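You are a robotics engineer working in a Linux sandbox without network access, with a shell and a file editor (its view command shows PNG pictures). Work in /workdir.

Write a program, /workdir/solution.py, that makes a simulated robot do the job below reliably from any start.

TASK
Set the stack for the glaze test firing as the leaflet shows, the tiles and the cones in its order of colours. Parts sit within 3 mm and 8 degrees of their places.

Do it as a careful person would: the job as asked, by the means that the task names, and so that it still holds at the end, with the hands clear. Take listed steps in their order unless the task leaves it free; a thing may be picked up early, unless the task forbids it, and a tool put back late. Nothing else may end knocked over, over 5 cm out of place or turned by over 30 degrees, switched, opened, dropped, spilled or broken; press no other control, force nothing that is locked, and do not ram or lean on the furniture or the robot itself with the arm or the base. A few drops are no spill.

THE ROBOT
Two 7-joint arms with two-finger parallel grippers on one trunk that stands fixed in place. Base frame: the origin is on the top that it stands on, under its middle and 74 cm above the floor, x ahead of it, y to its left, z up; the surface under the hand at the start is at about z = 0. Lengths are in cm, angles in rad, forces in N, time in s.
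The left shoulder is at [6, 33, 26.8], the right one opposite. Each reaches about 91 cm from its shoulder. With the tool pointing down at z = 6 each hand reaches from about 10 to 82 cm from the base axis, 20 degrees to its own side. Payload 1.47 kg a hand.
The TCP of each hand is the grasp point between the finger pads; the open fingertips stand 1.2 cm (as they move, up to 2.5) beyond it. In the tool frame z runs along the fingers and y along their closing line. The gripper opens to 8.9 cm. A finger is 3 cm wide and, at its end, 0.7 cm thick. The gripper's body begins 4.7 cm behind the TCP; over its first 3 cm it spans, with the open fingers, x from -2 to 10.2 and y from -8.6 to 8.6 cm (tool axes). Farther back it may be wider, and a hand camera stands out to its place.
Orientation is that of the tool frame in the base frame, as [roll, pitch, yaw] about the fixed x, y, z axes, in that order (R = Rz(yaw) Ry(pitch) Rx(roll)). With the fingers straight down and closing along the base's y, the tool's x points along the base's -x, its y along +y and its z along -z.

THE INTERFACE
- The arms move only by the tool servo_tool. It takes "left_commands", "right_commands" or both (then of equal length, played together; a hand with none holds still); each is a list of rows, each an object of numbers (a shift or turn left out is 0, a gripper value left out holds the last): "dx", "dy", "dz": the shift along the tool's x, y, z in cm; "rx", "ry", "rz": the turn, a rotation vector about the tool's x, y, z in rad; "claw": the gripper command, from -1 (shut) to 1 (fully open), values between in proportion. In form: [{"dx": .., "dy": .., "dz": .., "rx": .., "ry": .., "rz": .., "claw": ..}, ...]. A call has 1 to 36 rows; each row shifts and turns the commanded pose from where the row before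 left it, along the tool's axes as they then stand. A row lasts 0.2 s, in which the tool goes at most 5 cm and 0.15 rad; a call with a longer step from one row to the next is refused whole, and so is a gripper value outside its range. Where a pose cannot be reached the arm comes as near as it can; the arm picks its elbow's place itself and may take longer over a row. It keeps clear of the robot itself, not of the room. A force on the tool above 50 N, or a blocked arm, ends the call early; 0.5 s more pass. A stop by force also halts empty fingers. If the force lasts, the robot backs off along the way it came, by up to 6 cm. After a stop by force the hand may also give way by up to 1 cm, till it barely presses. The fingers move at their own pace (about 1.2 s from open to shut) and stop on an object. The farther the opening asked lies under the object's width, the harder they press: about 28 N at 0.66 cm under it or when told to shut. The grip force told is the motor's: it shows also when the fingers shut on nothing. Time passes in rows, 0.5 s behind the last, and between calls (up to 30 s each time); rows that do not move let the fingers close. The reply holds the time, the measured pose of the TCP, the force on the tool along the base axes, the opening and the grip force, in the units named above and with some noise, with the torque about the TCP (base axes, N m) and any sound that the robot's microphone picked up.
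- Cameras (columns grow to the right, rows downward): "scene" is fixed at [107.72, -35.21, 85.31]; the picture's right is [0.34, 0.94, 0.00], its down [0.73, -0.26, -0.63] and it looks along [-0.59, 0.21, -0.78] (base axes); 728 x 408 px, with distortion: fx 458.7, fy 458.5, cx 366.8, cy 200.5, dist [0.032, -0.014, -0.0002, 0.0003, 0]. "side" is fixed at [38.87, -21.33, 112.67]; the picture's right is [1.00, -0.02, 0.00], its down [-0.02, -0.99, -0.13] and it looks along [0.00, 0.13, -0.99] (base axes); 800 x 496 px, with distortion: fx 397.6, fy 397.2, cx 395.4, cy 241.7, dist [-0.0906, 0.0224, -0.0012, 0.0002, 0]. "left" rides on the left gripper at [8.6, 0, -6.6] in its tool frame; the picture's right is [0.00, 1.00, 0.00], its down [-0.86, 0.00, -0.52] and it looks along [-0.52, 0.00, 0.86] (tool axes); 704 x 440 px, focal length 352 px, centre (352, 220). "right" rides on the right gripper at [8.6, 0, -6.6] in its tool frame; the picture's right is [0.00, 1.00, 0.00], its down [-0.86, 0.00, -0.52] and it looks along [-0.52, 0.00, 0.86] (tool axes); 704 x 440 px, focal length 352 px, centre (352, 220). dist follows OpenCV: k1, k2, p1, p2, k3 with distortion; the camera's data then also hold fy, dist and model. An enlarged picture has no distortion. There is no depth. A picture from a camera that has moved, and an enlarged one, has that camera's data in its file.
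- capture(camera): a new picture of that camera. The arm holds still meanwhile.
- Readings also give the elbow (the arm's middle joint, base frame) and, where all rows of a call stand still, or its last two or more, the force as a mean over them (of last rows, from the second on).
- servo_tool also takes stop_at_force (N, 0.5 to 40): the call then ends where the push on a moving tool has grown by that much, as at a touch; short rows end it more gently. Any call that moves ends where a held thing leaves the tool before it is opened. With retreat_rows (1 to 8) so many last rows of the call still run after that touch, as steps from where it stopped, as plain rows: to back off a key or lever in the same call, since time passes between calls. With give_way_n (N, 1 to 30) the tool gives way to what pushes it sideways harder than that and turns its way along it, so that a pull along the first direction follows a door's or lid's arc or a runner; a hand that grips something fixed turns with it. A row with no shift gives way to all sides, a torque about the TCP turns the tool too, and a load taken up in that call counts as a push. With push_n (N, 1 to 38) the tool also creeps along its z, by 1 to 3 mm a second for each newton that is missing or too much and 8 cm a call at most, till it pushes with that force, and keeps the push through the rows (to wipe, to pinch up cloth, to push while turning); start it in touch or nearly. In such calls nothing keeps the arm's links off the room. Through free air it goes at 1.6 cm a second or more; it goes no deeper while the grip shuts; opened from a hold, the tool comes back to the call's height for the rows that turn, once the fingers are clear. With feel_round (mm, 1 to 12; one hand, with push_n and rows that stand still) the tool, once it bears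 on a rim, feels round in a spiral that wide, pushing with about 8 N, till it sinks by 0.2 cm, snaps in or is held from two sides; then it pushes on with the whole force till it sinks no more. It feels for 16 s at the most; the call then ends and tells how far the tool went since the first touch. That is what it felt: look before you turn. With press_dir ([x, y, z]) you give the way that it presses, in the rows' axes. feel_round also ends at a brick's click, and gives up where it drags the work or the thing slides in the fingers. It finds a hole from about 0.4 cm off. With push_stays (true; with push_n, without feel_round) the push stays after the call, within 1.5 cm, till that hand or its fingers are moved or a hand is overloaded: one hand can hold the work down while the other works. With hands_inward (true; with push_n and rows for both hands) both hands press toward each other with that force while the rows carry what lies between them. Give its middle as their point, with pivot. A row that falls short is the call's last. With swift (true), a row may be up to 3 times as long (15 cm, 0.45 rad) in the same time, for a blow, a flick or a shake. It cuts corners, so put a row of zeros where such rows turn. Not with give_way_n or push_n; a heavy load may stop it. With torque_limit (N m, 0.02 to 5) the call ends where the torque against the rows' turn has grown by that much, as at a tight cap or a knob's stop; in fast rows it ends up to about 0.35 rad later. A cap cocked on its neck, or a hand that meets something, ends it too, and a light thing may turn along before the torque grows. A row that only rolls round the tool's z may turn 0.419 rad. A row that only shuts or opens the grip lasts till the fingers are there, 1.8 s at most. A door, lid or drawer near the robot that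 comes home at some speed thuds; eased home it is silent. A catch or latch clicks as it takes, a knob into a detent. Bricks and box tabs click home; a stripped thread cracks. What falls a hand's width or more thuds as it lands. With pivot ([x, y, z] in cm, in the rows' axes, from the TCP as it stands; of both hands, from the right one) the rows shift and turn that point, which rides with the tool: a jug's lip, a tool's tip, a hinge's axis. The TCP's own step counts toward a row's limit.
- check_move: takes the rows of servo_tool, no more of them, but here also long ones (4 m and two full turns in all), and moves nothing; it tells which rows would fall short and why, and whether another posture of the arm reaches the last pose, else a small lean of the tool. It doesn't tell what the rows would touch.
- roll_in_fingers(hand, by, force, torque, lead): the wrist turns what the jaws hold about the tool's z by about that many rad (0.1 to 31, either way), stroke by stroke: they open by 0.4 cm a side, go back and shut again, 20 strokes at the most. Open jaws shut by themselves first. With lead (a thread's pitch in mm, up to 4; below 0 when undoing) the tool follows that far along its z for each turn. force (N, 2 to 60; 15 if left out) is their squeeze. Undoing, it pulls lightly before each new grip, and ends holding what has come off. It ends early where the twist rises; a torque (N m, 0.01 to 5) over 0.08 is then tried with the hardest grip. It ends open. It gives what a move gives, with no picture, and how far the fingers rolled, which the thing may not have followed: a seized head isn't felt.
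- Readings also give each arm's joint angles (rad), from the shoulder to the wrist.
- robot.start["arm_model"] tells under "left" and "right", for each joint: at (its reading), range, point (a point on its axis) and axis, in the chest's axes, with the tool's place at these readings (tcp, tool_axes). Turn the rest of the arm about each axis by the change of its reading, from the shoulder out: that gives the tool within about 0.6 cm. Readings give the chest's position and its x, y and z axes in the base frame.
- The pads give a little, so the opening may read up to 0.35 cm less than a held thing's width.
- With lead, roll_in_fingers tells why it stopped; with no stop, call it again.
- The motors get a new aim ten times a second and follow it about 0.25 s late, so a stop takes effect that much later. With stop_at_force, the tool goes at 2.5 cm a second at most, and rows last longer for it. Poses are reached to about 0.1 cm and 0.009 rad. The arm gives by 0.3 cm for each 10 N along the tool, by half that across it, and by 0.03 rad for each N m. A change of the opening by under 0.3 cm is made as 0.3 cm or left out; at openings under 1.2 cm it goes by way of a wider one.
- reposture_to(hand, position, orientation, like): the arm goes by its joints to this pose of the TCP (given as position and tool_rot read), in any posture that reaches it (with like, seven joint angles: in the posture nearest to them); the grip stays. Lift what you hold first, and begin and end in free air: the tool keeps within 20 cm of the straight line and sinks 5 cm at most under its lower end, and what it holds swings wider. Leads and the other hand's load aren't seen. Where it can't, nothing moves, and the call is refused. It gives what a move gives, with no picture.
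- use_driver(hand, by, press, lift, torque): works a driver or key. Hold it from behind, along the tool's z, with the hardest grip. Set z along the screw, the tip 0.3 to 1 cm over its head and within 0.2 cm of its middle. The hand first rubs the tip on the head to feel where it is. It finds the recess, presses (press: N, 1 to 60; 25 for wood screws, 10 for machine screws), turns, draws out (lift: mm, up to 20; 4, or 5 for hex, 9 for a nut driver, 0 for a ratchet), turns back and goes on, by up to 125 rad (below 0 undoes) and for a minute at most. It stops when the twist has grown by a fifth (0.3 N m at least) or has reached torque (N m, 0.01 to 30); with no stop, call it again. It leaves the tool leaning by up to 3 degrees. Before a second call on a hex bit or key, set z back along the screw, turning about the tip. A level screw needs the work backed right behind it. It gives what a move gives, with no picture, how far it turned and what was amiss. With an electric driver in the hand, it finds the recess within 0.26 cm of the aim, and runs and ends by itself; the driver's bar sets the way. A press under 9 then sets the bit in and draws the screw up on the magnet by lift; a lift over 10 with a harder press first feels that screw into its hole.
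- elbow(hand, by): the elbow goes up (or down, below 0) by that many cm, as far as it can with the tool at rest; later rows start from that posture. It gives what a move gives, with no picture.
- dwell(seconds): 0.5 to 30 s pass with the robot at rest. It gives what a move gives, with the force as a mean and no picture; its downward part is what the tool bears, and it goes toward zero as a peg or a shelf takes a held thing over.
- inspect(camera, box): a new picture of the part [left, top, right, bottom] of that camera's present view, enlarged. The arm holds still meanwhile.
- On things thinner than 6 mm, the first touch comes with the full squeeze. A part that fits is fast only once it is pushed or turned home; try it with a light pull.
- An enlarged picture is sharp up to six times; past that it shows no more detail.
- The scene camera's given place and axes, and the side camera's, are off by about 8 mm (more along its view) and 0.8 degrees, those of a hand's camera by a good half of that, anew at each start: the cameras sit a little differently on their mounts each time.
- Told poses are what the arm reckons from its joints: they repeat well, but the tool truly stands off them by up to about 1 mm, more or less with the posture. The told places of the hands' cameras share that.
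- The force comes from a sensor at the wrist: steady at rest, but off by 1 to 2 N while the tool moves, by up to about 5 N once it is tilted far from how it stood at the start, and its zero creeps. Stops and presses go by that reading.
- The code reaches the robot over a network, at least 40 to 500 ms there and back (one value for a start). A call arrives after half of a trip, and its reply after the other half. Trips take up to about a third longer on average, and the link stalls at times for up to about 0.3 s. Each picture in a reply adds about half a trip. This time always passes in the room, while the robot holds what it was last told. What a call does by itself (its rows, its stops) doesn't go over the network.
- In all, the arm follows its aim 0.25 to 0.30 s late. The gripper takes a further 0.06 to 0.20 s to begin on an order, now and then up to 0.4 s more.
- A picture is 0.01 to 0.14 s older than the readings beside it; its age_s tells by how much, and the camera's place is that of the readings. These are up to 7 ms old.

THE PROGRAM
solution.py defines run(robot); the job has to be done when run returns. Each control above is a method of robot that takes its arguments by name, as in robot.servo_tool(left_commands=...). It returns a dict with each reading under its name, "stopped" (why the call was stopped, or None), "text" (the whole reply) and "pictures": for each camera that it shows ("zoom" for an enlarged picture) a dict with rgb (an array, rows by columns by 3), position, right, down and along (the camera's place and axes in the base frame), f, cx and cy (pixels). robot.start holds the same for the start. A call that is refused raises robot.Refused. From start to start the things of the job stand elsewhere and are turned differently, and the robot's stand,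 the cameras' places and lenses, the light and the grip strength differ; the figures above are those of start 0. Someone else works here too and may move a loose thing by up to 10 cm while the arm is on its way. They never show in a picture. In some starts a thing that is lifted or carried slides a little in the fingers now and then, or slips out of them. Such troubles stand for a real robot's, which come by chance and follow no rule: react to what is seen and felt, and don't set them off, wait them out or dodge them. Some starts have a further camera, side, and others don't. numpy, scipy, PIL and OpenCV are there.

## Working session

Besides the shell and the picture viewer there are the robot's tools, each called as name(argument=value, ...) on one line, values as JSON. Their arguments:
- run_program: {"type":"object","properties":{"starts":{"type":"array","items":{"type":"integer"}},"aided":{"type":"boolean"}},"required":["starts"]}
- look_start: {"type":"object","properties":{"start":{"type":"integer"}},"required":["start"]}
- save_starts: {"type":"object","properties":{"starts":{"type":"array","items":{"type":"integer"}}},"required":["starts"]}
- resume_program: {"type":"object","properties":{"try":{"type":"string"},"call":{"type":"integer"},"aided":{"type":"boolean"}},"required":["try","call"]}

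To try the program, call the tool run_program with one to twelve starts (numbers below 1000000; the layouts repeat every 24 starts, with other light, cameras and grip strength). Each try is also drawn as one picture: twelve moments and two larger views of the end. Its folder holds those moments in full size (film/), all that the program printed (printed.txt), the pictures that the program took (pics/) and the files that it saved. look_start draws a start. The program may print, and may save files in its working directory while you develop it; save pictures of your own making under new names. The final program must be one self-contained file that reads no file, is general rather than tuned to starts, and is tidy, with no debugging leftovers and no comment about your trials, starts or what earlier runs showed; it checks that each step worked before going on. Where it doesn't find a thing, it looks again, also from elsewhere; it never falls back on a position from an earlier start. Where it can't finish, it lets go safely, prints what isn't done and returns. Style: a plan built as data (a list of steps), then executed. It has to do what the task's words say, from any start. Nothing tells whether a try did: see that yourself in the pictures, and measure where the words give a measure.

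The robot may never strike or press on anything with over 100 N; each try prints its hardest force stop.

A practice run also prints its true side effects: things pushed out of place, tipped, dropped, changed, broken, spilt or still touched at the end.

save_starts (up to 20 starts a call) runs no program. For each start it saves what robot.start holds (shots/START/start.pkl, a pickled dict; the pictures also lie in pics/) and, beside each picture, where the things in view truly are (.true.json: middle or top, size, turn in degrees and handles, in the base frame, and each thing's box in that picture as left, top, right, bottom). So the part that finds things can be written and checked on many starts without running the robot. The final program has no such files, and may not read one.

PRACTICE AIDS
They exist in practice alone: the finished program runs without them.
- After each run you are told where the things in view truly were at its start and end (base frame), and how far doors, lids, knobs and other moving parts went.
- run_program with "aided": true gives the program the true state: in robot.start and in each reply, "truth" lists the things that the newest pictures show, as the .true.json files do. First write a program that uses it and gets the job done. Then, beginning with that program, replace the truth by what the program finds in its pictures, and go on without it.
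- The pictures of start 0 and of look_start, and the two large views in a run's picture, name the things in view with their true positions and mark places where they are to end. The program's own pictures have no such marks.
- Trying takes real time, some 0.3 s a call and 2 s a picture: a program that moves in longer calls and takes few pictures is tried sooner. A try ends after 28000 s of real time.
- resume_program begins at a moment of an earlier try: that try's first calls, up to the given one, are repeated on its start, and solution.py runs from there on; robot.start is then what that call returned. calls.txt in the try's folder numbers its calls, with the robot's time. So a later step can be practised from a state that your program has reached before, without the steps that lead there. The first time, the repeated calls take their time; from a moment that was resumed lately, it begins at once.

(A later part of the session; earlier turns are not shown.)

```bash
cd /workdir && cat src/80_handler.py
```

```text
# ------------------------------------------------------------- picking up and setting down

TOUCH = 4.0             # N; a guarded move ends at this force
HOVER = 1.0             # the last look is taken this far above where a part first touches
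EMPTY_JAWS = 0.3        # jaws that stand closer than this hold nothing
SMALL_TURNS = [-0.15, 0, 0.15]
SLIDES = (0, 0.6, 1.2, 2.0, 2.8, 3.6)       # a load is sought this much lower in the fingers
# Where a part that sits on a rim is tried next: along the camera's view, and across it.
HOPS = [(0, 0), (0.2, 0), (-0.2, 0), (0.1, 0.2), (-0.1, -0.2), (0.4, 0), (-0.4, 0),
        (-0.1, 0.2), (0.1, -0.2), (0.6, 0), (-0.6, 0)]


class Place(namedtuple("Place", "base offset")):
    """Where a part is to stand: in the axes of the thing under it, or else on the table."""

    @property
    def pose(self):
        return self.base.pose @ self.offset if self.base else self.offset


class Lost(Trouble):
    """A thing is not where it was thought to be."""

    def __init__(self, thing, message):
        super().__init__(f"the {thing.kind.name} {message}")
        self.thing = thing


class Gauge:
    """Measures things from close by: on the table, in the stack and in the fingers."""

    def __init__(self, bench):
        self.bench, self.rig = bench, bench.rig
        self.looks = {}     # how the thing in each hand last showed to that hand's camera

    def track(self, thing, views):
        """Measures a loose thing again; if it fits badly, also looks round about.

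        If its edges show badly but its colours tell that it is still there, its pose is kept.
        """
        if thing.kind is TOP_SHELF:
            return self.confirm(thing, views)
        others = self.bench.others(thing)
        turns = [0] if stands_round(thing) or thing.kind.turns == 3 else SMALL_TURNS
        score, found = search(thing.kind, thing.pose, views, others, 1.5, turns)
        unmoved = Thing(thing.kind, thing.pose)
        support, found = max(((settle(trial, views, others), trial) for trial in (found, unmoved)),
                             key=lambda result: result[0].share)
        note("  track", thing.kind.name, round(score, 2), round(support.share, 2), support.count, (found.pose - thing.pose)[:2, 3].round(2), off(found))  #D
        if support.share < 0.6 or gap(found.pose, thing.pose)[0] > 0.8:
            area = self.bench.table.area(0.5, thing.middle, 13)
            stand = at(*-thing.middle[:2]) @ thing.pose
            for rival in find(thing.kind, [stand], views, others, area):
                better = settle(rival, views, others)
                note("  rival", round(better.share, 2), better.count, (rival.pose - thing.pose)[:2, 3].round(2), off(rival))  #D
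                if better.share > support.share + 0.05:
                    score, found, support = 1, rival, better
        if score > 0.2 and support.share > 0.4:
            thing.pose = aligned(thing.kind, found.pose, thing.pose)
        elif score < 0.4 or gap(found.pose, thing.pose)[0] > 0.8:
            raise Lost(thing, "is not where it was")

    def confirm(self, shelf, views):
        """Measures the top shelf where it should be; a close view shows too little to seek it."""
        others, seen = self.bench.others(shelf), Thing(TOP_SHELF, shelf.pose)
        share, screens = settle(seen, views, others).share, Screens(solids_of(others))
        rival = search(TOP_SHELF, shelf.pose, views, others, 10, SMALL_TURNS)[1]
        here, there = (match(TOP_SHELF, trial.pose, grid(0.1, 1), views, screens, 0.3).max()
                       for trial in (seen, rival))
        note("  confirm top shelf", round(share, 2), round(here, 2), round(there, 2), (seen.pose - shelf.pose)[:2, 3].round(2), off(seen))  #D
        if there > here + 0.15 or max(share, here) < 0.45:
            raise Lost(shelf, "is not where it was")
        if share > 0.45:
            shelf.pose = aligned(TOP_SHELF, seen.pose, shelf.pose)

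    def refit(self, thing, views):
        """The support for a thing that is known to a few millimetres, and the change in its pose."""
        results, others = [], self.bench.others(thing)
        for shift in (0, -0.25, 0.25) if thing.kind in (SETTER, PLAQUE) else (0,):
            trial = Thing(thing.kind, thing.pose @ at(shift))
            support = fit_one(trial, views, others, on_table(trial, 0.2, 0.05), (0.4, 0.2, 0.15))
            results.append((support.share - 0.04 * abs(shift), support, trial.pose))
        _, support, pose = max(results, key=lambda result: result[0])
        note("  refit", thing.kind.name, round(support.share, 2), support.count, (pose - thing.pose)[:2, 3].round(2), off(Thing(thing.kind, pose)))  #D
        return support, pose @ inverse(thing.pose) if support.share > 0.3 else np.eye(4)

    def anchor(self, thing, views):
        """Moves the whole stack to where these views show the shelf that a thing is on.

        That takes up the error of the arm's reckoning, so that it cancels between two things.
        """
        while thing.kind not in (BOTTOM_SHELF, TOP_SHELF):
            thing = thing.place.base
        support, change = self.refit(thing, views)
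        self.bench.shift(self.bench.of_kind(BOTTOM_SHELF)[0], change)
        return support

    def measure(self, thing, views):
        """Measures a thing after all that is under it, down to its shelf. Returns its support.

        A prop with its extension is measured as one, by the extension, which shows better.
        """
        if thing.kind in (BOTTOM_SHELF, TOP_SHELF):
            return self.anchor(thing, views)
        foot = thing.place.base if thing.kind is EXTENSION and thing.place else thing
        head = [foot, *self.bench.riders(foot)][-1] if foot.kind is PROP else foot
        if foot.place:
            self.measure(foot.place.base, views)
        support, change = self.refit(head, views)
        self.bench.shift(foot, change)
        foot.pose = at(*(head.pose - foot.pose)[:2, 3]) @ foot.pose
        return support

    def look_round(self, things, sides):
        """Measures things against each other in views from so many sides. Returns their supports."""
        yaws = yaw_of(things[0].pose) + np.pi / 4 + np.arange(sides) * 2 * np.pi / sides
        views = list(filter(None, (self.bench.look_at(things, (24, 36), yaw=yaw) for yaw in yaws)))
        for view in views:
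            view.screens = view.bare
        if things[0].kind is BOTTOM_SHELF:
            self.anchor(things[0], views)
        rest = {rider: inverse(rider.place.base.pose) @ rider.pose
                for rider in self.bench.riders(things[0]) if rider not in things}
        freedoms = {view: freedom(ARM_SPREAD) for view in views}
        for thing in things:
            sagging = freedom((0.6, 0.6, 0.4, 0.04, 0.04, 0.06))
            freedoms[thing] = on_table(thing, 0.2, 0.05) if thing in self.bench.things else sagging
            if thing.kind is TOP_SHELF and not self.bench.riders(thing):
                self.find_shelf(thing, views, freedoms[thing])
        supports = fit(things, views, self.bench.things, freedoms, (0.4, 0.3, 0.15, 0.15))
        for rider, offset in rest.items():
            rider.pose = rider.place.base.pose @ offset
        note("  round", len(views), [(t.kind.name[:3], round(s.share, 2), s.count) for t, s in supports.items()], off(things[0]), off(things[-1]))  #D
        return supports

    def find_shelf(self, shelf, views, spread):
        """Fits the top shelf, both from where it should be and from where its colours gather."""
        others = self.bench.others(shelf)

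        def share(trial):
            return fit_one(trial, views, others, spread, (1.2, 0.8, 0.5, 0.3, 0.15)).share

        found = search(TOP_SHELF, shelf.pose, views, others, max(SLIDES), SMALL_TURNS)[1]
        shelf.pose = max(Thing(TOP_SHELF, shelf.pose), found, key=share).pose

    def watch(self, hand, bases):
        """Measures the shelf that a hand holds, and any base for it, with the other hand's camera."""
        for sides in (2 + len(bases), 4):
            (held,) = self.rig.carried([hand])
            if self.look_round([*bases, held], sides)[held].share > 0.6:
                self.rig.loads[hand].pose = inverse(self.rig.tool(hand)) @ held.pose
                return

    def open_view(self, hand):
        """A view in which what the hands hold hides nothing."""
        view = self.rig.view(hand)
        view.screens = view.bare
        return view

    def memorise(self, hand, view, along):
        """Notes how a load shows to its hand's camera. It may be off that far along the jaws."""
        load, (seen,) = self.rig.loads[hand], self.rig.carried([hand])
        level = inverse(load.pose) @ self.plumb(hand)
        spreads = freedom((along, 0.15, 0.02, 0.01, 0, 0.02), level)
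        fit_one(seen, [view], self.bench.things, spreads, (0.3, 0.15, 0.15))
        d = inverse(self.rig.tool(hand)) @ seen.pose @ inverse(load.pose)  #D
        note("  memorise", d[:3, 3].round(2), rotation_vector(d[:3, :3]).round(3), off(seen))  #D
        load.pose = inverse(self.rig.tool(hand)) @ seen.pose
        self.looks[hand] = as_seen(seen, view, self.bench.things)

    def plumb(self, hand):
        """The tool's axes, turned about the jaws' line until z points down."""
        tool = self.rig.tool(hand)
        return frame(spin(1, -np.arctan2(tool[2, 0], -tool[2, 2])))

    def look(self, hand, afresh=False):
        """Takes a view with a hand's camera, and measures in it how far the load has slid."""
        view, load, (held,) = self.open_view(hand), self.rig.loads[hand], self.rig.carried([hand])
        tool, plumb = self.rig.tool(hand), self.plumb(hand)
        sliding = freedom((0.1, 0.05, 0.8, 0.01, 0.02, 0.02), inverse(load.pose) @ plumb)
        trials = [(0, 0 * sliding, (0.15,))]
        trials += [(drop, sliding, (0.8, 0.5, 0.3, 0.15, 0.15)) for drop in SLIDES]
        results = []
        for drop, spread, reaches in trials:
            seen = Thing(self.looks[hand], tool @ plumb @ at(z=drop) @ inverse(plumb) @ load.pose)
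            share, count = fit_one(seen, [view], self.bench.things, spread, reaches)
            prior = -0.02 * drop if spread.any() else 0.015 + 1.5 / (count + 5)
            results.append((share + prior, seen.pose))
        held.pose = max(results, key=lambda result: result[0])[1]
        d = inverse(tool) @ held.pose @ inverse(load.pose)  #D
        note("  in hand", [round(r[0], 2) for r in results], d[:3, 3].round(2), rotation_vector(d[:3, :3]).round(3), off(held))  #D
        load.pose = inverse(tool) @ held.pose
        if afresh:
            self.memorise(hand, view, 0.08)
        view.screens = self.rig.screens()
        return view


class Handler:
    """Picks parts up and sets them down, guided by the hand cameras."""

    def __init__(self, bench):
        self.bench, self.rig, self.gauge = bench, bench.rig, Gauge(bench)

    def reach(self, hand, poses, pace=1.5, guard=None):
        """Moves the tool through the poses, and checks that it gets there."""
        for _ in range(3):
            stopped = self.rig.glide(hand, poses, pace, guard)
            if stopped:
                raise Trouble(f"the {hand} hand was stopped: {stopped}")
            if self.rig.on_aim(hand):
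                return
            poses = poses[-1:]
        distance, angle = gap(self.rig.tool(hand), poses[-1])
        if distance > 0.4 or angle > 0.05:
            raise Trouble(f"the {hand} hand falls short")

    def withdraw(self, hand):
        """Takes a hand that is among the things back to where it has room."""
        space, tool = self.bench.space_now(hand), self.rig.tool(hand)
        if space.hand_room(tool[None])[0] < TRAVEL_ROOM - 0.5:
            ways = np.array([[at(z=up * n) @ tool @ at(z=-back * n) for n in range(1, 7)]
                             for up, back in ((1.3, 0), (0, 1.3), (0.9, 0.9))])
            self.rig.glide(hand, max(ways, key=lambda way: space.hand_room(way).sum()), 1.0)

    def check_hold(self, hand):
        """Makes sure that a load is still there; after a stop, the jaws first get time to shut."""
        load = self.rig.loads[hand]
        if self.rig.readings.get("stopped"):
            self.rig.jaws(hand, 0)
        if self.rig.width(hand) < EMPTY_JAWS:
            self.let_go(hand, FULL_OPENING / 2)
            raise Lost(load, "has slipped out of the fingers")

    def grasp(self, thing, leg):
        """Goes to a thing and grips it.

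        Returns how far it stood off the planned station, or None if that has to be planned anew.
        """
        hand, station, planned = leg.hand, leg.station, thing.pose
        self.rig.jaws(hand, station.opening)
        self.bench.go(leg)
        stages = (station.empty[-2:0:-1], 1.5, None), (station.empty[:1], 0.3, TOUCH + 2)
        for poses, pace, guard in stages:
            if not thing.place:
                self.gauge.track(thing, [self.rig.view(hand)])
            elif thing.kind is not TOP_SHELF:
                self.gauge.anchor(thing, [self.rig.view(hand)])
            shift = thing.pose @ inverse(planned)
            distance, angle = gap(thing.pose, planned)
            room = self.bench.space_now(hand).hand_room(shift @ station.empty).min()
            if distance > 1.5 or angle > 0.2 or room < -0.05:
                note("  replan", distance, angle, room)  #D
                self.reach(hand, [station.empty[-1]])
                return None
            self.reach(hand, shift @ poses, pace, guard)
        miss = (inverse(self.rig.tool(hand)) @ shift @ station.empty[0])[:3, 3]
        self.rig.jaws(hand, 0)
        note("  gripped", self.rig.width(hand), self.rig.readings[hand + "_finger_force"], miss.round(2), self.rig.readings[hand + "_contact_force"])  #D
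        if not -0.45 < self.rig.width(hand) - station.grip.width < (4 if station.grip.wedge else 0.3):
            self.rig.jaws(hand, station.opening)
            self.reach(hand, shift @ station.empty[1:])
            raise Lost(thing, "is not gripped as planned")
        self.bench.things.remove(thing)
        thing.pose, thing.place = at(miss[0], 0, miss[2]) @ inverse(station.grip.tool), None
        self.rig.loads[hand] = thing
        if thing.kind is not TOP_SHELF:
            self.gauge.memorise(hand, self.gauge.open_view(hand), 0.2 if station.grip.askew else 0.02)
        return shift

    def pick(self, thing, leg):
        """Goes to a thing, grips it and lifts it, unless that has to be planned anew."""
        shift = self.grasp(thing, leg)
        if shift is not None:
            self.reach(leg.hand, shift @ leg.station.loaded[1:], 0.8)
            self.check_hold(leg.hand)

    def nudge(self, thing, leg, place):
        """Grips a thing that stands nearly at its place and shifts it there, with what stands on it."""
        riders = {rider: inverse(thing.pose) @ rider.pose for rider in self.bench.riders(thing)}
        if self.grasp(thing, leg) is None:
            return
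        tool = self.rig.tool(leg.hand)
        pose = tool @ thing.pose
        wanted = at(*place.pose[:2, 3], pose[2, 3], yaw_of(aligned(thing.kind, place.pose, pose)))
        goal = wanted @ inverse(at(*pose[:3, 3], yaw_of(pose))) @ tool
        if thing.kind is TOP_SHELF:
            self.rig.glide(leg.hand, at(z=2 * HOVER) @ [tool, goal], 0.2)
        self.rig.glide(leg.hand, [at(z=0.05) @ goal], 0.1, 2 * TOUCH)
        self.release(leg, place)
        for rider, offset in riders.items():
            rider.pose = thing.pose @ offset

    def hover(self, leg, place, target):
        """Brings a load to just above its place; target() gives the tool's pose there."""
        hand, station, views = leg.hand, leg.station, []
        for n in range(4):
            if self.rig.loads[hand].kind is not TOP_SHELF:
                views.append(self.gauge.look(hand, afresh=not n))
                if place.base and doubtful(self.gauge.measure(place.base, views)):
                    raise Lost(place.base, "is not where it was")
            elif not n:
                self.gauge.watch(hand, [place.base])
                self.bench.clear_for(hand, station)
                space = self.bench.space(hand, station.opening, None, self.bench.things)
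                if space.hand_room(target(0) @ inverse(station.empty[0]) @ station.empty).min() < -0.05:
                    raise Trouble("the shelf has shifted in the fingers")
            miss = ((target() - self.rig.tool(hand)) @ self.rig.loads[hand].pose)[:2, 3]
            note("  hover", n, miss.round(2))  #D
            if n and length(miss) < 0.15:
                return
            way = [] if n else list(target(0) @ inverse(station.loaded[0]) @ station.loaded[-2:0:-1])
            stopped = self.rig.glide(hand, way + [at(z=HOVER) @ target()], 1.0, 2 * TOUCH)
            self.check_hold(hand)
            if stopped:
                self.reach(hand, [at(z=HOVER) @ self.rig.tool(hand)])

    def put(self, leg, place):
        """Carries the load along a leg, sets it down at a place and lets go."""
        hand, load = leg.hand, self.rig.loads[leg.hand]
        planned, sink = leg.station.loaded[0] @ load.pose, SINKS.get(load.kind, 0) * bool(place.base)

        def target(height=sink):
            return at(z=height) @ aligned(load.kind, place.pose, planned) @ inverse(load.pose)

        self.bench.go(leg)
        self.check_hold(hand)
        self.hover(leg, place, target)
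        across = at(yaw=np.arctan2(-target(0)[0, 1], target(0)[1, 1]))
        for hop in HOPS if sink else HOPS[:1]:
            aside = at(*across[:2, :2] @ hop)
            self.rig.glide(hand, aside @ [target(sink + 0.4), target(-0.35)], 0.12, TOUCH)
            high = (self.rig.tool(hand) @ load.pose - place.pose)[2, 3]
            note("  down", hop, round(high, 2), bool(self.rig.readings["stopped"]), self.rig.readings[hand + "_contact_force"])  #D
            self.check_hold(hand)
            if high < 0.5 or not place.base:
                break
            self.reach(hand, [aside @ target(max(sink, high) + 0.4)], 0.3)
        else:
            raise Trouble(f"the {load.kind.name} does not go down")
        if sink and place.base.kind is not PROP:
            self.drag_back(hand, place)
        self.release(leg, place)

    def drag_back(self, hand, place):
        """Draws a light base that has given way back to its own place, by the part set into it."""
        for _ in range(3):
            self.gauge.measure(place.base, [self.rig.view(hand)])
            miss = (place.base.place.pose @ place.offset - place.pose)[:2, 3]
            note("  drag", miss.round(2))  #D
            goal = at(*miss) @ self.rig.tool(hand)
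            if length(miss) < 0.11 or self.rig.glide(hand, [goal], 0.1, 2 * TOUCH):
                return
            self.bench.shift(place.base, at(*miss / 2))

    def release(self, leg, place):
        """Lets go of a load that stands at the height of its place, and takes the hand away."""
        hand, station = leg.hand, leg.station
        load = self.rig.loads[hand]
        self.let_go(hand, station.opening)
        pose, rest = aligned(load.kind, load.pose, place.pose), frame(place.pose[:3, :3])
        load.pose = at(*pose[:2, 3], place.pose[2, 3], yaw_of(pose @ inverse(rest))) @ rest
        load.place = place if place.base else None
        self.reach(hand, self.rig.tool(hand) @ inverse(station.empty[0]) @ station.empty[1:], 1.0)

    def let_go(self, hand, opening):
        load = self.rig.loads[hand]
        load.pose = self.rig.tool(hand) @ load.pose
        self.rig.loads[hand] = None
        self.bench.things.append(load)
        self.rig.jaws(hand, opening)

    def lower(self, hand):
        """Lowers a load just where it is, until something bears it, and lets go."""
        tool = self.rig.tool(hand)
        self.rig.glide(hand, [at(z=-tool[2, 3]) @ tool], 0.4, TOUCH)
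        self.let_go(hand, min(self.rig.width(hand) + PLAY, FULL_OPENING))

    def hand_over(self, leg, station):
        """Brings the shelf to where the other hand takes it at its station."""
        giver, taker = leg.hand, other_hand(leg.hand)
        shelf = self.rig.loads[giver]
        self.bench.go(leg)
        self.reach(giver, leg.station.loaded[-2::-1])
        self.check_hold(giver)
        self.gauge.watch(giver, [])
        planned = station.loaded[0] @ inverse(station.grip.tool)
        pose = aligned(TOP_SHELF, self.rig.tool(giver) @ shelf.pose, planned)
        shift = pose @ inverse(planned)
        self.rig.jaws(taker, station.opening + 1)
        self.bench.travel(taker, [station.empty_posture])
        self.reach(taker, shift @ station.empty[-2:0:-1])
        self.reach(taker, [shift @ station.empty[0]], 0.4, TOUCH + 2)
        self.rig.jaws(taker, 0)
        note("  both", self.rig.width(taker), self.rig.readings[taker + "_contact_force"])  #D
        if abs(self.rig.width(taker) - station.grip.width) > 0.4:
            self.rig.jaws(taker, station.opening + 1)
            self.reach(taker, shift @ station.empty[1:])
            raise Trouble("the other hand did not get hold of the shelf")
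        shelf.pose = inverse(self.rig.tool(taker)) @ pose
        self.rig.loads[giver], self.rig.loads[taker] = None, shelf
        self.rig.jaws(giver, station.opening + 1)
        self.reach(giver, self.rig.tool(giver) @ inverse(leg.station.empty[0]) @ leg.station.empty[1:])


def doubtful(support):
    """Whether enough of a thing's edges are in view to tell that they are not where they should be."""
    return support.count > 30 and support.share < 0.3
```

```bash
cd /workdir && cat src/45_fit.py
```

```text
# ------------------------------------------------------------ finding and measuring things

# The share of a thing's visible edge points that meet an edge in the pictures, and their count.
Support = namedtuple("Support", "share count")
# How far a hand camera may sit off its told place, and a hand off the arm's reckoning.
MOUNT_SPREAD = (0.45, 0.45, 0.45, 0.008, 0.008, 0.008)
ARM_SPREAD = (0.07, 0.07, 0.07, 0.002, 0.002, 0.002)


def edges_in_view(view, thing, screens, outline_only=False):
    """The edge points of a thing that a view shows: their numbers, their places, their
    outward normals in the picture, and the share of the outline that they make up."""
    edges, pose, eye = thing.kind.edges, thing.pose, view.eye
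    local = (inverse(pose) @ eye)[:3, 3]
    facing = (edges.faces[..., :3] @ local + edges.faces[..., 3] > 0).sum(1)
    if outline_only:
        index = np.flatnonzero((facing == 1) & (edges.colours != ""))
        index = index[::len(index) // 90 + 1]
    else:
        sharp = np.sum(edges.faces[:, 0, :3] * edges.faces[:, 1, :3], axis=1) < 0.6
        index = np.flatnonzero((facing == 1) | (facing == 2) & sharp)
    whole = len(index)
    for solid in thing.kind.solids:
        index = index[~solid.hides(local, edges.points[index], -0.02)]
    index = index[view.sees(apply(pose, edges.points[index]), screens)]
    across = np.cross(edges.points[index] - local, edges.lines[index])
    across *= np.sign(np.sum(across * (local - edges.middles[index]), axis=1))[:, None]
    normals = across @ pose[:3, :3].T @ eye[:3, :2]
    normals /= length(normals)[:, None] + 1e-9
    colours = np.where(facing[index] == 1, edges.colours[index], "")
    return index, apply(pose, edges.points[index]), normals, colours, len(index) / max(whole, 1)


def match(kind, pose, shifts, views, screens, slack):
    """How well the colours in the views agree with the pose after each shift; 1 at best."""
    total, weight = np.zeros(len(shifts)), 0.15
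    for view in views:
        index, points, normals, colours, share = edges_in_view(view, Thing(kind, pose), screens, True)
        if len(index) < 6:
            continue
        inward = apply(pose, kind.edges.middles[index]) - points
        pixels, depth = view.project(points + shifts[:, None])
        outer = pixels + normals * np.maximum(2.5, slack * view.focal[0] / depth.clip(2))[..., None]
        depths = np.minimum(np.where(index % 2, 1.5, 4) * slack / length(inward), 0.5)
        inner = view.project(points + inward * depths[:, None] + shifts[:, None])[0]
        agreement = np.zeros(depth.shape)
        for colour in set(colours):
            own = colours == colour
            agreement[:, own] = view.chance(colour, inner[:, own]) - view.chance(colour, outer[:, own])
        total += share * agreement.mean(1)
        weight += share
    return total / weight


def trace(view, pixels, normals, colours, reach):
    """How far along each normal the nearest strong edge lies (pixels), and how clear it is."""
    step = max(0.5, reach / 10)
    offsets = np.arange(-int(reach / step) - 5, int(reach / step) + 6) * step
    line = pixels[:, None] + offsets[:, None] * normals[:, None]
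    aside = normals[:, None, ::-1] * (-1.3, 1.3)
    rgb = pick(view.rgb, np.stack([line - aside, line, line + aside])).mean(0)
    contrast = rgb @ np.array([(0.33, 0.34, 0.33), (1.2, -1.2, 0), (0, 1, -1)]).T
    slope = length(gaussian_filter1d(contrast, max(1.0, 0.9 / step), axis=1, order=1)) / step
    merit = np.sqrt(slope) * np.exp(-(offsets / reach) ** 2 / 2)
    for colour in set(colours) - {""}:
        own = colours == colour
        chance = view.chance(colour, line[own])
        merit[own] *= 0.4 + (np.roll(chance, 5, axis=1) - np.roll(chance, -5, axis=1)).clip(0)
    peak = (slope > np.roll(slope, 1, axis=1)) & (slope >= np.roll(slope, -1, axis=1))
    merit *= peak & (np.abs(offsets) <= reach)
    best, rows = merit.argmax(1).clip(1, len(offsets) - 2), np.arange(len(pixels))
    before, top, after = (slope[rows, best + k] for k in (-1, 0, 1))
    finer = (after - before) / (2 * (2 * top - before - after).clip(1e-6))
    clear = ((top * max(1, step) - 1.2) / 3).clip(0, 1) * (merit[rows, best] > 0)
    return offsets[best] + step * finer.clip(-0.5, 0.5), clear


def freedom(spreads, about=np.eye(4)):
    """The twists by which a pose may be off, from six spreads along and about some axes."""
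    axes, point = about[:3, :3], about[:3, 3]
    return np.block([[axes, np.cross(point, axes.T).T], [np.zeros((3, 3)), axes]]) * spreads


def stands_round(thing):
    """Whether a turn about the upright leaves a thing the same."""
    return not thing.kind.turns and abs(thing.pose[2, 2]) > 0.9


def on_table(thing, shift, turn):
    """The freedom of a thing that lies on something level."""
    spreads = (shift, shift, 0, 0, 0, 0 if stands_round(thing) else turn)
    return freedom(spreads, inverse(thing.pose) @ at(*thing.middle))


def fit(things, views, others, freedoms, reaches=(0.6, 0.3, 0.15)):
    """Moves the things, views and cameras in freedoms until the edges meet those seen.

    The edges are sought within each of the reaches in turn. Returns each thing's support.
    """
    slots = {block: slice(6 * n, 6 * n + 6) for n, block in enumerate(freedoms)}
    state, support = np.zeros(6 * len(slots)), {}
    for reach in reaches:
        rows, misses, weights, scales, owners = [np.zeros((0, len(state)))], [[]], [[]], [[]], []
        for thing in things:
            rest = [other for other in dict.fromkeys([*things, *others]) if other is not thing]
            white = [other for other in rest if other.kind in (BOTTOM_SHELF, LEAFLET)]
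            screens = Screens(solids_of(rest), backdrops=solids_of(white * (thing.kind is TOP_SHELF)))
            for view in views:
                index, points, normals, colours, _ = edges_in_view(view, thing, screens)
                if len(index) < 3:
                    continue
                pixels, depth = view.project(points)
                size = depth / view.focal[0]
                miss, clear = trace(view, pixels, normals, colours, max(2.5, reach / np.median(size)))
                local = apply(inverse(view.eye), points)
                pull = np.c_[normals, -np.sum(normals * local[:, :2], axis=1) / depth]
                own = pull @ view.eye[:3, :3].T @ thing.pose[:3, :3]
                by_view = -np.c_[pull, np.cross(local, pull)]
                row = np.zeros((len(index), len(state)))
                for block, slope in ((thing, np.c_[own, np.cross(thing.kind.edges.points[index], own)]),
                                     (view, by_view), (view.camera, by_view)):
                    if block in slots:
                        row[:, slots[block]] = slope @ freedoms[block]
                rows.append(row)
                misses.append(miss * size)
                weights.append(clear * np.where((colours == "") & (reach > 0.35), 0.2, 1))
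                scales.append(np.hypot(0.025, 0.6 * size))
                owners += [thing] * len(index)
        rows, misses, weights, scales = map(np.concatenate, (rows, misses, weights, scales))
        step = np.zeros(len(state))
        for blur in reach * np.array([1, 0.5, 0.25, 0.1, 0.1]):
            trust = weights / (1 + (misses - rows @ step) ** 2 / (scales ** 2 + blur ** 2)) ** 2
            weighted = rows.T * trust / (2 * scales) ** 2
            step = np.linalg.solve(weighted @ rows + np.eye(len(state)), weighted @ misses - state)
        state += step
        for block, slot in slots.items():
            block.pose = block.pose @ twist(freedoms[block] @ step[slot])
        met = weights * np.exp(-((misses - rows @ step) / scales) ** 2 / 4)
        for thing in things:
            own = np.array([owner is thing for owner in owners], bool)
            support[thing] = Support(met[own].sum() / (own.sum() + 3), own.sum())
    return support


def fit_one(thing, views, others, spread, reaches):
    """Fits one thing to views that stay as they are. Returns its support."""
    return fit([thing], views, others, {thing: spread}, reaches)[thing]


def as_seen(thing, view, others):
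    """A thing's kind with only the edge points that a view shows clearly, each just where it shows."""
    index, points, normals, colours, _ = edges_in_view(view, thing, Screens(solids_of(others)))
    if len(index) < 10:
        return thing.kind
    pixels, depth = view.project(points)
    size = depth / view.focal[0]
    miss, clear = trace(view, pixels, normals, colours, max(2.5, 0.2 / np.median(size)))
    points = points + (normals * (miss * size)[:, None]) @ view.eye[:3, :2].T
    kind = copy.copy(thing.kind)
    edges = Edges(apply(inverse(thing.pose), points), *(column[index] for column in kind.edges[1:]))
    kind.edges, kind.solids = Edges(*(column[clear > 0.4] for column in edges)), []
    return kind


def grid(step, count):
    """Level shifts on a square grid."""
    steps = np.arange(-count, count + 1) * step
    return box(steps, steps, (0,))


def search(kind, pose, views, others, spread, turns):
    """The best match for the pose, after level shifts up to spread and those turns about
    the upright through its middle, as (score, thing)."""
    screens = Screens(solids_of(others))
    thing = Thing(kind, pose)
    views = [view for view in views if view.frames(apply(pose, kind.corners)).any()]
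    for step in spread / 5 / 3 ** np.arange(2 + (spread > 6)):
        shifts, pivot = grid(step, 5), at(*thing.middle)
        poses = [pivot @ at(yaw=turn) @ inverse(pivot) @ thing.pose for turn in turns]
        scores = np.array([match(kind, p, shifts, views, screens, 0.7 * step) for p in poses])
        turn, shift = np.unravel_index(scores.argmax(), scores.shape)
        thing.pose = at(*shifts[shift]) @ poses[turn]
        turns = np.arange(-2, 3) * (turns[1] - turns[0]) / 2.5 if len(turns) > 1 else [0]
    return scores.max(), thing


def all_turns(kind, pose):
    """Turns about the upright that cover every look of a thing that lies like this."""
    count = kind.turns if pose[2, 2] > 0.9 else 1
    return np.arange(0, 2 * np.pi / count - 0.01, np.pi / 15) if count else [0.0]


def loose_mounts(views):
    """The freedoms of those cameras of the views that are not calibrated yet."""
    return {view.camera: freedom(MOUNT_SPREAD) for view in views if not view.camera.calibrated}


def settle(thing, views, others):
    """Fits a thing's edges, also with the turns that its colours may not tell apart."""
    turns = np.arange(4) * np.pi / 6 if thing.kind.turns == 3 else (0,)
    if thing.kind in (PLAQUE, BOTTOM_SHELF) or thing.pose[2, 2] < 0.9:
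        turns = (0, np.pi)
    pivot = at(*apply(thing.pose, thing.kind.patches[0][1]).mean(0))
    results, others = [], [other for other in others if other is not thing]
    mounts = loose_mounts(views)
    widest = np.inf if mounts else max(1, thing.kind.radius / 10)
    reaches = [reach for reach in (3, 2, 1.2, 0.6, 0.3, 0.15, 0.15) if reach < widest]
    for turn in turns:
        trial = Thing(thing.kind, pivot @ at(yaw=turn) @ inverse(pivot) @ thing.pose)
        support = fit([trial], views, others, {trial: on_table(trial, 2, 0.5), **mounts}, reaches)
        results.append((support[trial], trial.pose))
        for camera in mounts:
            camera.pose = np.eye(4)
    support, thing.pose = max(results, key=lambda result: result[0].share)
    return support


def chart(colour, views, area):
    """How much the views agree that each point of a grid has that colour."""
    votes, seen = np.zeros(area.shape[:2]), np.full(area.shape[:2], 0.3)
    coarse = area[1::3, 1::3]
    for view in views:
        sees = np.uint8(view.sees(coarse.reshape(-1, 3)).reshape(coarse.shape[:2]))
        sees = cv2.resize(sees, area.shape[1::-1], interpolation=cv2.INTER_NEAREST)
        votes += sees * view.chance(colour, view.project(area)[0])
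        seen += sees
    return votes / seen


def spots(kind, stand, turns, views, area):
    """The places in an area (a grid of points) where a thing's colours gather, best first."""
    steps = np.array([area[1, 0] - area[0, 0], area[0, 1] - area[0, 0]])[:, :2]
    half = int((length(apply(stand, kind.corners)[:, :2]).max() + 2.5) / length(steps[0]))
    cells = np.moveaxis(np.mgrid[-half:half + 1, -half:half + 1], 0, -1) @ steps
    fields, charts = np.zeros((len(turns), *area.shape[:2])), {}
    for colour, corners in kind.patches:
        corners = apply(stand, corners)
        key = colour, corners[:, 2].mean().round(1)
        if key not in charts:
            charts[key] = chart(colour, views, area + (0, 0, key[1]))
        for field, turn in zip(fields, turns):
            sides = ConvexHull(apply(at(yaw=turn), corners)[:, :2]).equations
            outside = (cells @ sides[:, :2].T + sides[:, 2]).max(-1)
            inner, outer = outside < 0.2, (outside > 0.5) & (outside < 2.5)
            stencil = inner / inner.sum() - outer / outer.sum()
            field += cv2.filter2D(charts[key], -1, stencil, borderType=cv2.BORDER_CONSTANT)
    field = fields.max(0) / len(kind.patches)
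    peaks = (field > 0.12) & (field == cv2.dilate(field, np.ones((7, 7))))
    return area[peaks][np.argsort(-field[peaks])]


def overlaps(thing, solids):
    """Whether the core of a thing lies in any of the solids."""
    core = apply(thing.pose, (thing.kind.corners + thing.kind.middle) / 2)
    return nearest(solids, np.vstack([core, thing.middle]), 1).min() < -0.1


def find(kind, stands, views, others, area, count=1, turns=None):
    """The best matches in the area for things of a kind that lie in one of these ways."""
    matches = []
    larger = solids_of(other for other in others if other.kind.radius >= kind.radius)
    for stand in stands:
        angles = turns or all_turns(kind, stand)
        places = spots(kind, stand, angles, views, area)
        off_the_robot = nearest(views[0].screens.solids, places + (0, 0, 0.5), 2) > 0.8
        poses = [at(*place) @ stand for place in places[off_the_robot]]
        poses = [pose for pose in poses if not overlaps(Thing(kind, pose), larger)]
        matches += [search(kind, pose, views, others, max(1.5, 0.3 * kind.radius), angles)
                    for pose in poses[:count + 3]]
    found = []
    least_score, least_share = (0.15, 0.6) if loose_mounts(views) else (0.25, 0.3)
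    for score, thing in sorted(matches, key=lambda pair: -pair[0])[:count + 3]:
        if score > least_score:
            support = settle(thing, views, others)
            if support.share > least_share and not overlaps(thing, solids_of(others)):
                found.append((score + support.share, thing))
    best = []
    note("   ", kind.name, [(*t.pose[:2, 3].round(), round(s, 2)) for s, t in found])  #D
    for score, thing in sorted(found, key=lambda pair: -pair[0]):
        if len(best) < count and not overlaps(thing, solids_of(best)):
            thing.score = score  #D
            best.append(thing)
    return best
```

```bash
cd /workdir && cat src/99_run.py
```

```text
# ------------------------------------------------------------------------------- the job

# A part, the step whose part it stands on, and its pose in that part's axes.
Set = namedtuple("Set", "name kind base offset")
# A look from some sides at the parts of some steps, after which those that are off are set again.
Check = namedtuple("Check", "name steps sides")
# Both hands go well away from the stack.
Leave = namedtuple("Leave", "name")
NEAR_ENOUGH = 0.16      # a part that is farther off than this is corrected
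ALLOWED = 0.27          # and after some corrections, or in a slot, it may be this far off


def make_plan(tiles, cones):
    """The leaflet's steps, with the tiles and cones in its order of colours."""
    setter = [Set("setter", SETTER, "bottom shelf", at(*BAR, 1.6)),
              *(Set(kind.name, kind, "setter", at(*slot, 0.6)) for kind, slot in zip(tiles, SLOTS))]
    props = [*(Set(f"prop {n}", PROP, "bottom shelf", at(*dot, 1.6)) for n, dot in enumerate(DOTS, 1)),
             *(Set(f"extension {n}", EXTENSION, f"prop {n}", at(z=5.0)) for n in (1, 2, 3))]
    shelf = Set("top shelf", TOP_SHELF, "bottom shelf", at(z=9.4))
    plaque = [Set("plaque", PLAQUE, "top shelf", at(-2.0, -3.6, 0.9)),
              *(Set(kind.name, kind, "plaque", at(*hole, 0.5)) for kind, hole in zip(cones, SOCKETS))]
    cup = Set("cup", CUP, "top shelf", at(2.0, 3.0, 0.9))
    return [*setter, Check("check of the setter", setter, 3),
            *props, Check("check of the lower level", setter + props, 4),
            shelf, *plaque, Check("check of the plaque", plaque, 3),
            cup, Check("check of the upper level", [shelf, *plaque, cup], 4),
            Leave("taking the hands clear")]


class Job:
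    """Works through the plan."""

    def __init__(self, bench, plan):
        self.bench, self.rig, self.handler = bench, bench.rig, Handler(bench)
        self.steps = {step.name: step for step in plan if isinstance(step, Set)}
        self.shelf = bench.of_kind(BOTTOM_SHELF)[0]
        self.parts, self.offsets = {"bottom shelf": self.shelf}, {"bottom shelf": np.eye(4)}
        for name, step in self.steps.items():
            self.offsets[name] = self.offsets[step.base] @ step.offset
            loose = [thing for thing in bench.of_kind(step.kind) if thing not in self.parts.values()]
            distances = length([thing.middle for thing in loose] - self.goal(step)[:3, 3])
            self.parts[name] = loose[distances.argmin()]
        # The leg that a hand is on, the grip on the load, and the load's place (None: the table).
        self.leg = self.grip = self.destination = None

    def goal(self, step):
        """The pose of a step's part in a perfect stack."""
        return self.shelf.pose @ self.offsets[step.name]

    def place(self, step):
        """The place of a step's part; on the top shelf it makes up for half of that shelf's error."""
        base = self.parts[step.base]
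        share = 0.5 if base.kind is TOP_SHELF else 0
        return Place(base, between(step.offset, inverse(base.pose) @ self.goal(step), share))

    def miss(self, step):
        """How far a step's part is off its place, with a turn counted by what it does at the ends."""
        thing = self.parts[step.name]
        if not thing.place:
            return np.inf
        distance, angle = gap(aligned(step.kind, self.place(step).pose, thing.pose), thing.pose)
        return np.hypot(distance, angle * (1.5 if step.kind in SINKS else 5))

    def tolerance(self, thing, nudges):
        """How far off a part may stay; more if it is held in place by its base, or bears others."""
        laden = thing.kind is TOP_SHELF and self.bench.riders(thing)
        return ALLOWED if nudges > 1 or thing.kind in SINKS or laden else NEAR_ENOUGH

    def loose_parts(self):
        """The parts that are not in the stack yet."""
        return [part for part in self.parts.values() if not part.place and part is not self.shelf]

    def fetch(self, thing, place, transfer):
        """Gets a thing into a hand, for a transfer toward a place."""
        direct = place and np.allclose(transfer.goal, place.pose)
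        self.leg, self.grip = transfer.leg, transfer.leg.station.grip._replace(askew=0)
        self.destination = place if direct else Place(None, transfer.goal)
        note("STEP", thing.kind.name, self.leg.hand, round(self.leg.station.cost), "direct" if direct else transfer.goal[:3, 3])  #D
        self.handler.pick(thing, transfer.leg)

    def park(self, things, keep_off):
        """Takes up the first of some loose parts that can be stood elsewhere on the table."""
        for thing in things:
            planner = Planner(self.bench, thing)
            transfer = planner.parking(planner.parking_places([keep_off, self.shelf.middle]))
            if transfer:
                return self.fetch(thing, None, transfer)
        raise Trouble("no way to make room")

    def in_the_way(self, thing, goal):
        """The loose parts near a thing and its goal, beginning with the one that blocks its way."""
        loose = [part for part in self.loose_parts() if part is not thing]
        loose.sort(key=lambda part: length(part.middle - [thing.middle, goal[:3, 3]]).min())
        for count in range(1, 5):
            if Planner(self.bench, thing, self.bench.others(thing, *loose[:count])).transfer(goal):
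                return sorted(loose[:4], key=lambda part: part not in loose[count - 1:count])
        raise Trouble(f"no way to reach the {thing.kind.name}")

    def shut_in(self, step):
        """A later part that no hand could take any more once this step is done, or None."""
        things = self.bench.others(self.parts[step.name])
        then = [*things, Thing(step.kind, self.goal(step))]
        for part in self.loose_parts():
            if part in things and length(part.middle - then[-1].middle) < 35:
                later = Planner(self.bench, part, [thing for thing in then if thing is not part])
                if not later.reachable() and Planner(self.bench, part).reachable():
                    return part
        return None

    def take(self, step):
        """Takes up a step's part, or first a part that has to make room for it."""
        thing, place = self.parts[step.name], self.place(step)
        later = self.shut_in(step)
        transfer = not later and Planner(self.bench, thing).transfer(place.pose)
        if transfer:
            self.fetch(thing, place, transfer)
        else:
            self.park([later] if later else self.in_the_way(thing, place.pose), thing.middle)

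    def deliver(self, hand):
        """Sets a load down at its destination or else on the table; the shelf may change hands."""
        thing = self.rig.loads[hand]
        planner, places = Planner(self.bench, thing), [self.destination] * bool(self.destination)
        if thing.kind is TOP_SHELF:
            self.grip = self.grip._replace(tool=inverse(thing.pose))
        else:
            places += [Place(None, pose) for lying in (False, True)[:1 + bool(thing.kind.falls)]
                       for pose in planner.parking_places([self.shelf.middle], lying)]
        for place in places:
            self.leg = planner.delivery(hand, self.grip, place.pose, self.rig.posture(hand))
            if self.leg:
                note(" put", hand, round(self.leg.station.cost), len(self.leg.route), "" if place.base else "table")  #D
                self.handler.put(self.leg, place)
                return self.verify(thing, hand)
        if thing.kind is not TOP_SHELF or not places:
            raise Trouble(f"no way to set the {thing.kind.name} down")
        pose, leg, station = planner.handover(hand, self.grip, self.destination.pose)
        note(" handover", pose[:3, 3])  #D
        self.handler.hand_over(leg, station)
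        self.grip = station.grip

    def verify(self, thing, hand):
        """Measures a thing that a hand has just left; if it shows badly, also from elsewhere."""
        gauge = self.handler.gauge
        if thing.kind is not TOP_SHELF and gauge.measure(thing, [self.rig.view(hand)]).share > 0.4:
            return
        support = gauge.look_round([self.shelf] * bool(thing.place) + [thing], 3)[thing]
        if support.share < (0.6 if thing.kind is TOP_SHELF else 0.35):
            raise Lost(thing, "does not stand where it was set")

    def nudge(self, step):
        thing = self.parts[step.name]
        transfer = Planner(self.bench, thing).pickup(None)
        if not transfer:
            raise Trouble(f"no way to reach the {step.name}")
        self.leg, self.grip = transfer.leg, transfer.leg.station.grip
        self.destination = self.place(step)
        note("NUDGE", step.name, self.miss(step).round(2), self.leg.hand, round(self.leg.station.cost))  #D
        self.handler.nudge(thing, self.leg, self.destination)
        self.verify(thing, self.leg.hand)

    def recover(self, trouble):
        """Gets the hands clear after a trouble, and finds again what has gone astray."""
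        if self.leg:
            self.bench.shunned.append((self.leg.hand, self.leg.station.empty[0]))
        self.leg = None
        lost = [trouble.thing] if isinstance(trouble, Lost) else []
        for hand in HANDS:
            try:
                if self.rig.loads[hand]:
                    self.handler.check_hold(hand)
            except Lost as slip:
                print(f"{slip}.".capitalize())
                lost.append(slip.thing)
            self.handler.withdraw(hand)
        for thing in lost:
            self.bench.relocate(thing)

    def set(self, step):
        """Works on a step until its part is seen at its place."""
        thing, nudges, troubles = self.parts[step.name], 0, 0
        for _ in range(24):
            try:
                holder = next((hand for hand in HANDS if self.rig.loads[hand]), None)
                if holder:
                    self.deliver(holder)
                    if thing.place: note("DONE", step.name, [self.miss(step).round(2)])  #D
                elif step.base in self.steps and self.miss(self.steps[step.base]) > ALLOWED:
                    self.set(self.steps[step.base])
                elif self.miss(step) < self.tolerance(thing, nudges):
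                    return
                elif thing.place and step.kind not in SINKS:
                    nudges += 1
                    self.nudge(step)
                    note("DONE", step.name, [self.miss(step).round(2)])  #D
                else:
                    self.take(step)
            except Trouble as trouble:
                print(f"{step.name}: {trouble}.")
                troubles += 1
                if troubles > 7:
                    break
                if troubles % 3 == 0 and thing.kind is not TOP_SHELF:
                    self.destination = None
                self.recover(trouble)
        raise Stuck(f"the {step.name} could not be set")

    def check(self, check):
        """Measures the parts of some steps from all round, and sets those again that are off."""
        things = [self.parts[step.name] for step in check.steps]
        bases = dict.fromkeys([self.shelf, self.parts[check.steps[0].base]])
        supports = self.handler.gauge.look_round([*bases, *things], check.sides)
        note("CHECK", [(step.name[:3], self.miss(step).round(2)) for step in check.steps])  #D
        for step, thing in zip(check.steps, things):
            if doubtful(supports[thing]):
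                self.recover(Lost(thing, "is not seen at its place"))
        for step in check.steps:
            self.set(step)

    def leave(self):
        """Takes both hands out from among the things, and then well away from the stack."""
        for hand in HANDS:
            self.handler.withdraw(hand)
        for hand in HANDS:
            self.bench.make_way(hand, self.shelf.middle + grid(12, 1) + (0, 0, 15))

    def let_go(self):
        """Sets down what the hands hold, and takes them clear of all things, as far as can be."""
        self.destination = None
        for hand in HANDS:
                if self.rig.loads[hand]:
                    self.deliver(hand)
                if self.rig.loads[hand]:
                    self.handler.lower(hand)
            self.leave()

    def do(self, step):
        if isinstance(step, Set):
            self.set(step)
        elif isinstance(step, Check):
            self.check(step)
        else:
            self.leave()


def run(robot):
    bench = Bench(Rig(robot))
    try:
        bench.survey()
        plan = make_plan(bench.read_order(TILES, DRAWN_TILES), bench.read_order(CONES, DRAWN_CONES))
    except Exception as failure:
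        print(f"Nothing is set: {failure}.")
        return
    dump(bench)  #D
    job = Job(bench, plan)
    for number, step in enumerate(plan):
        try:
            job.do(step)
        except Exception as failure:
            job.let_go()
            print(f"Stopped: {failure}. Not done: {', '.join(step.name for step in plan[number:])}.")
            return
        dump(bench, f"after_{step.name}.pkl")  #D
    print("The stack is set as the leaflet shows it.")
```

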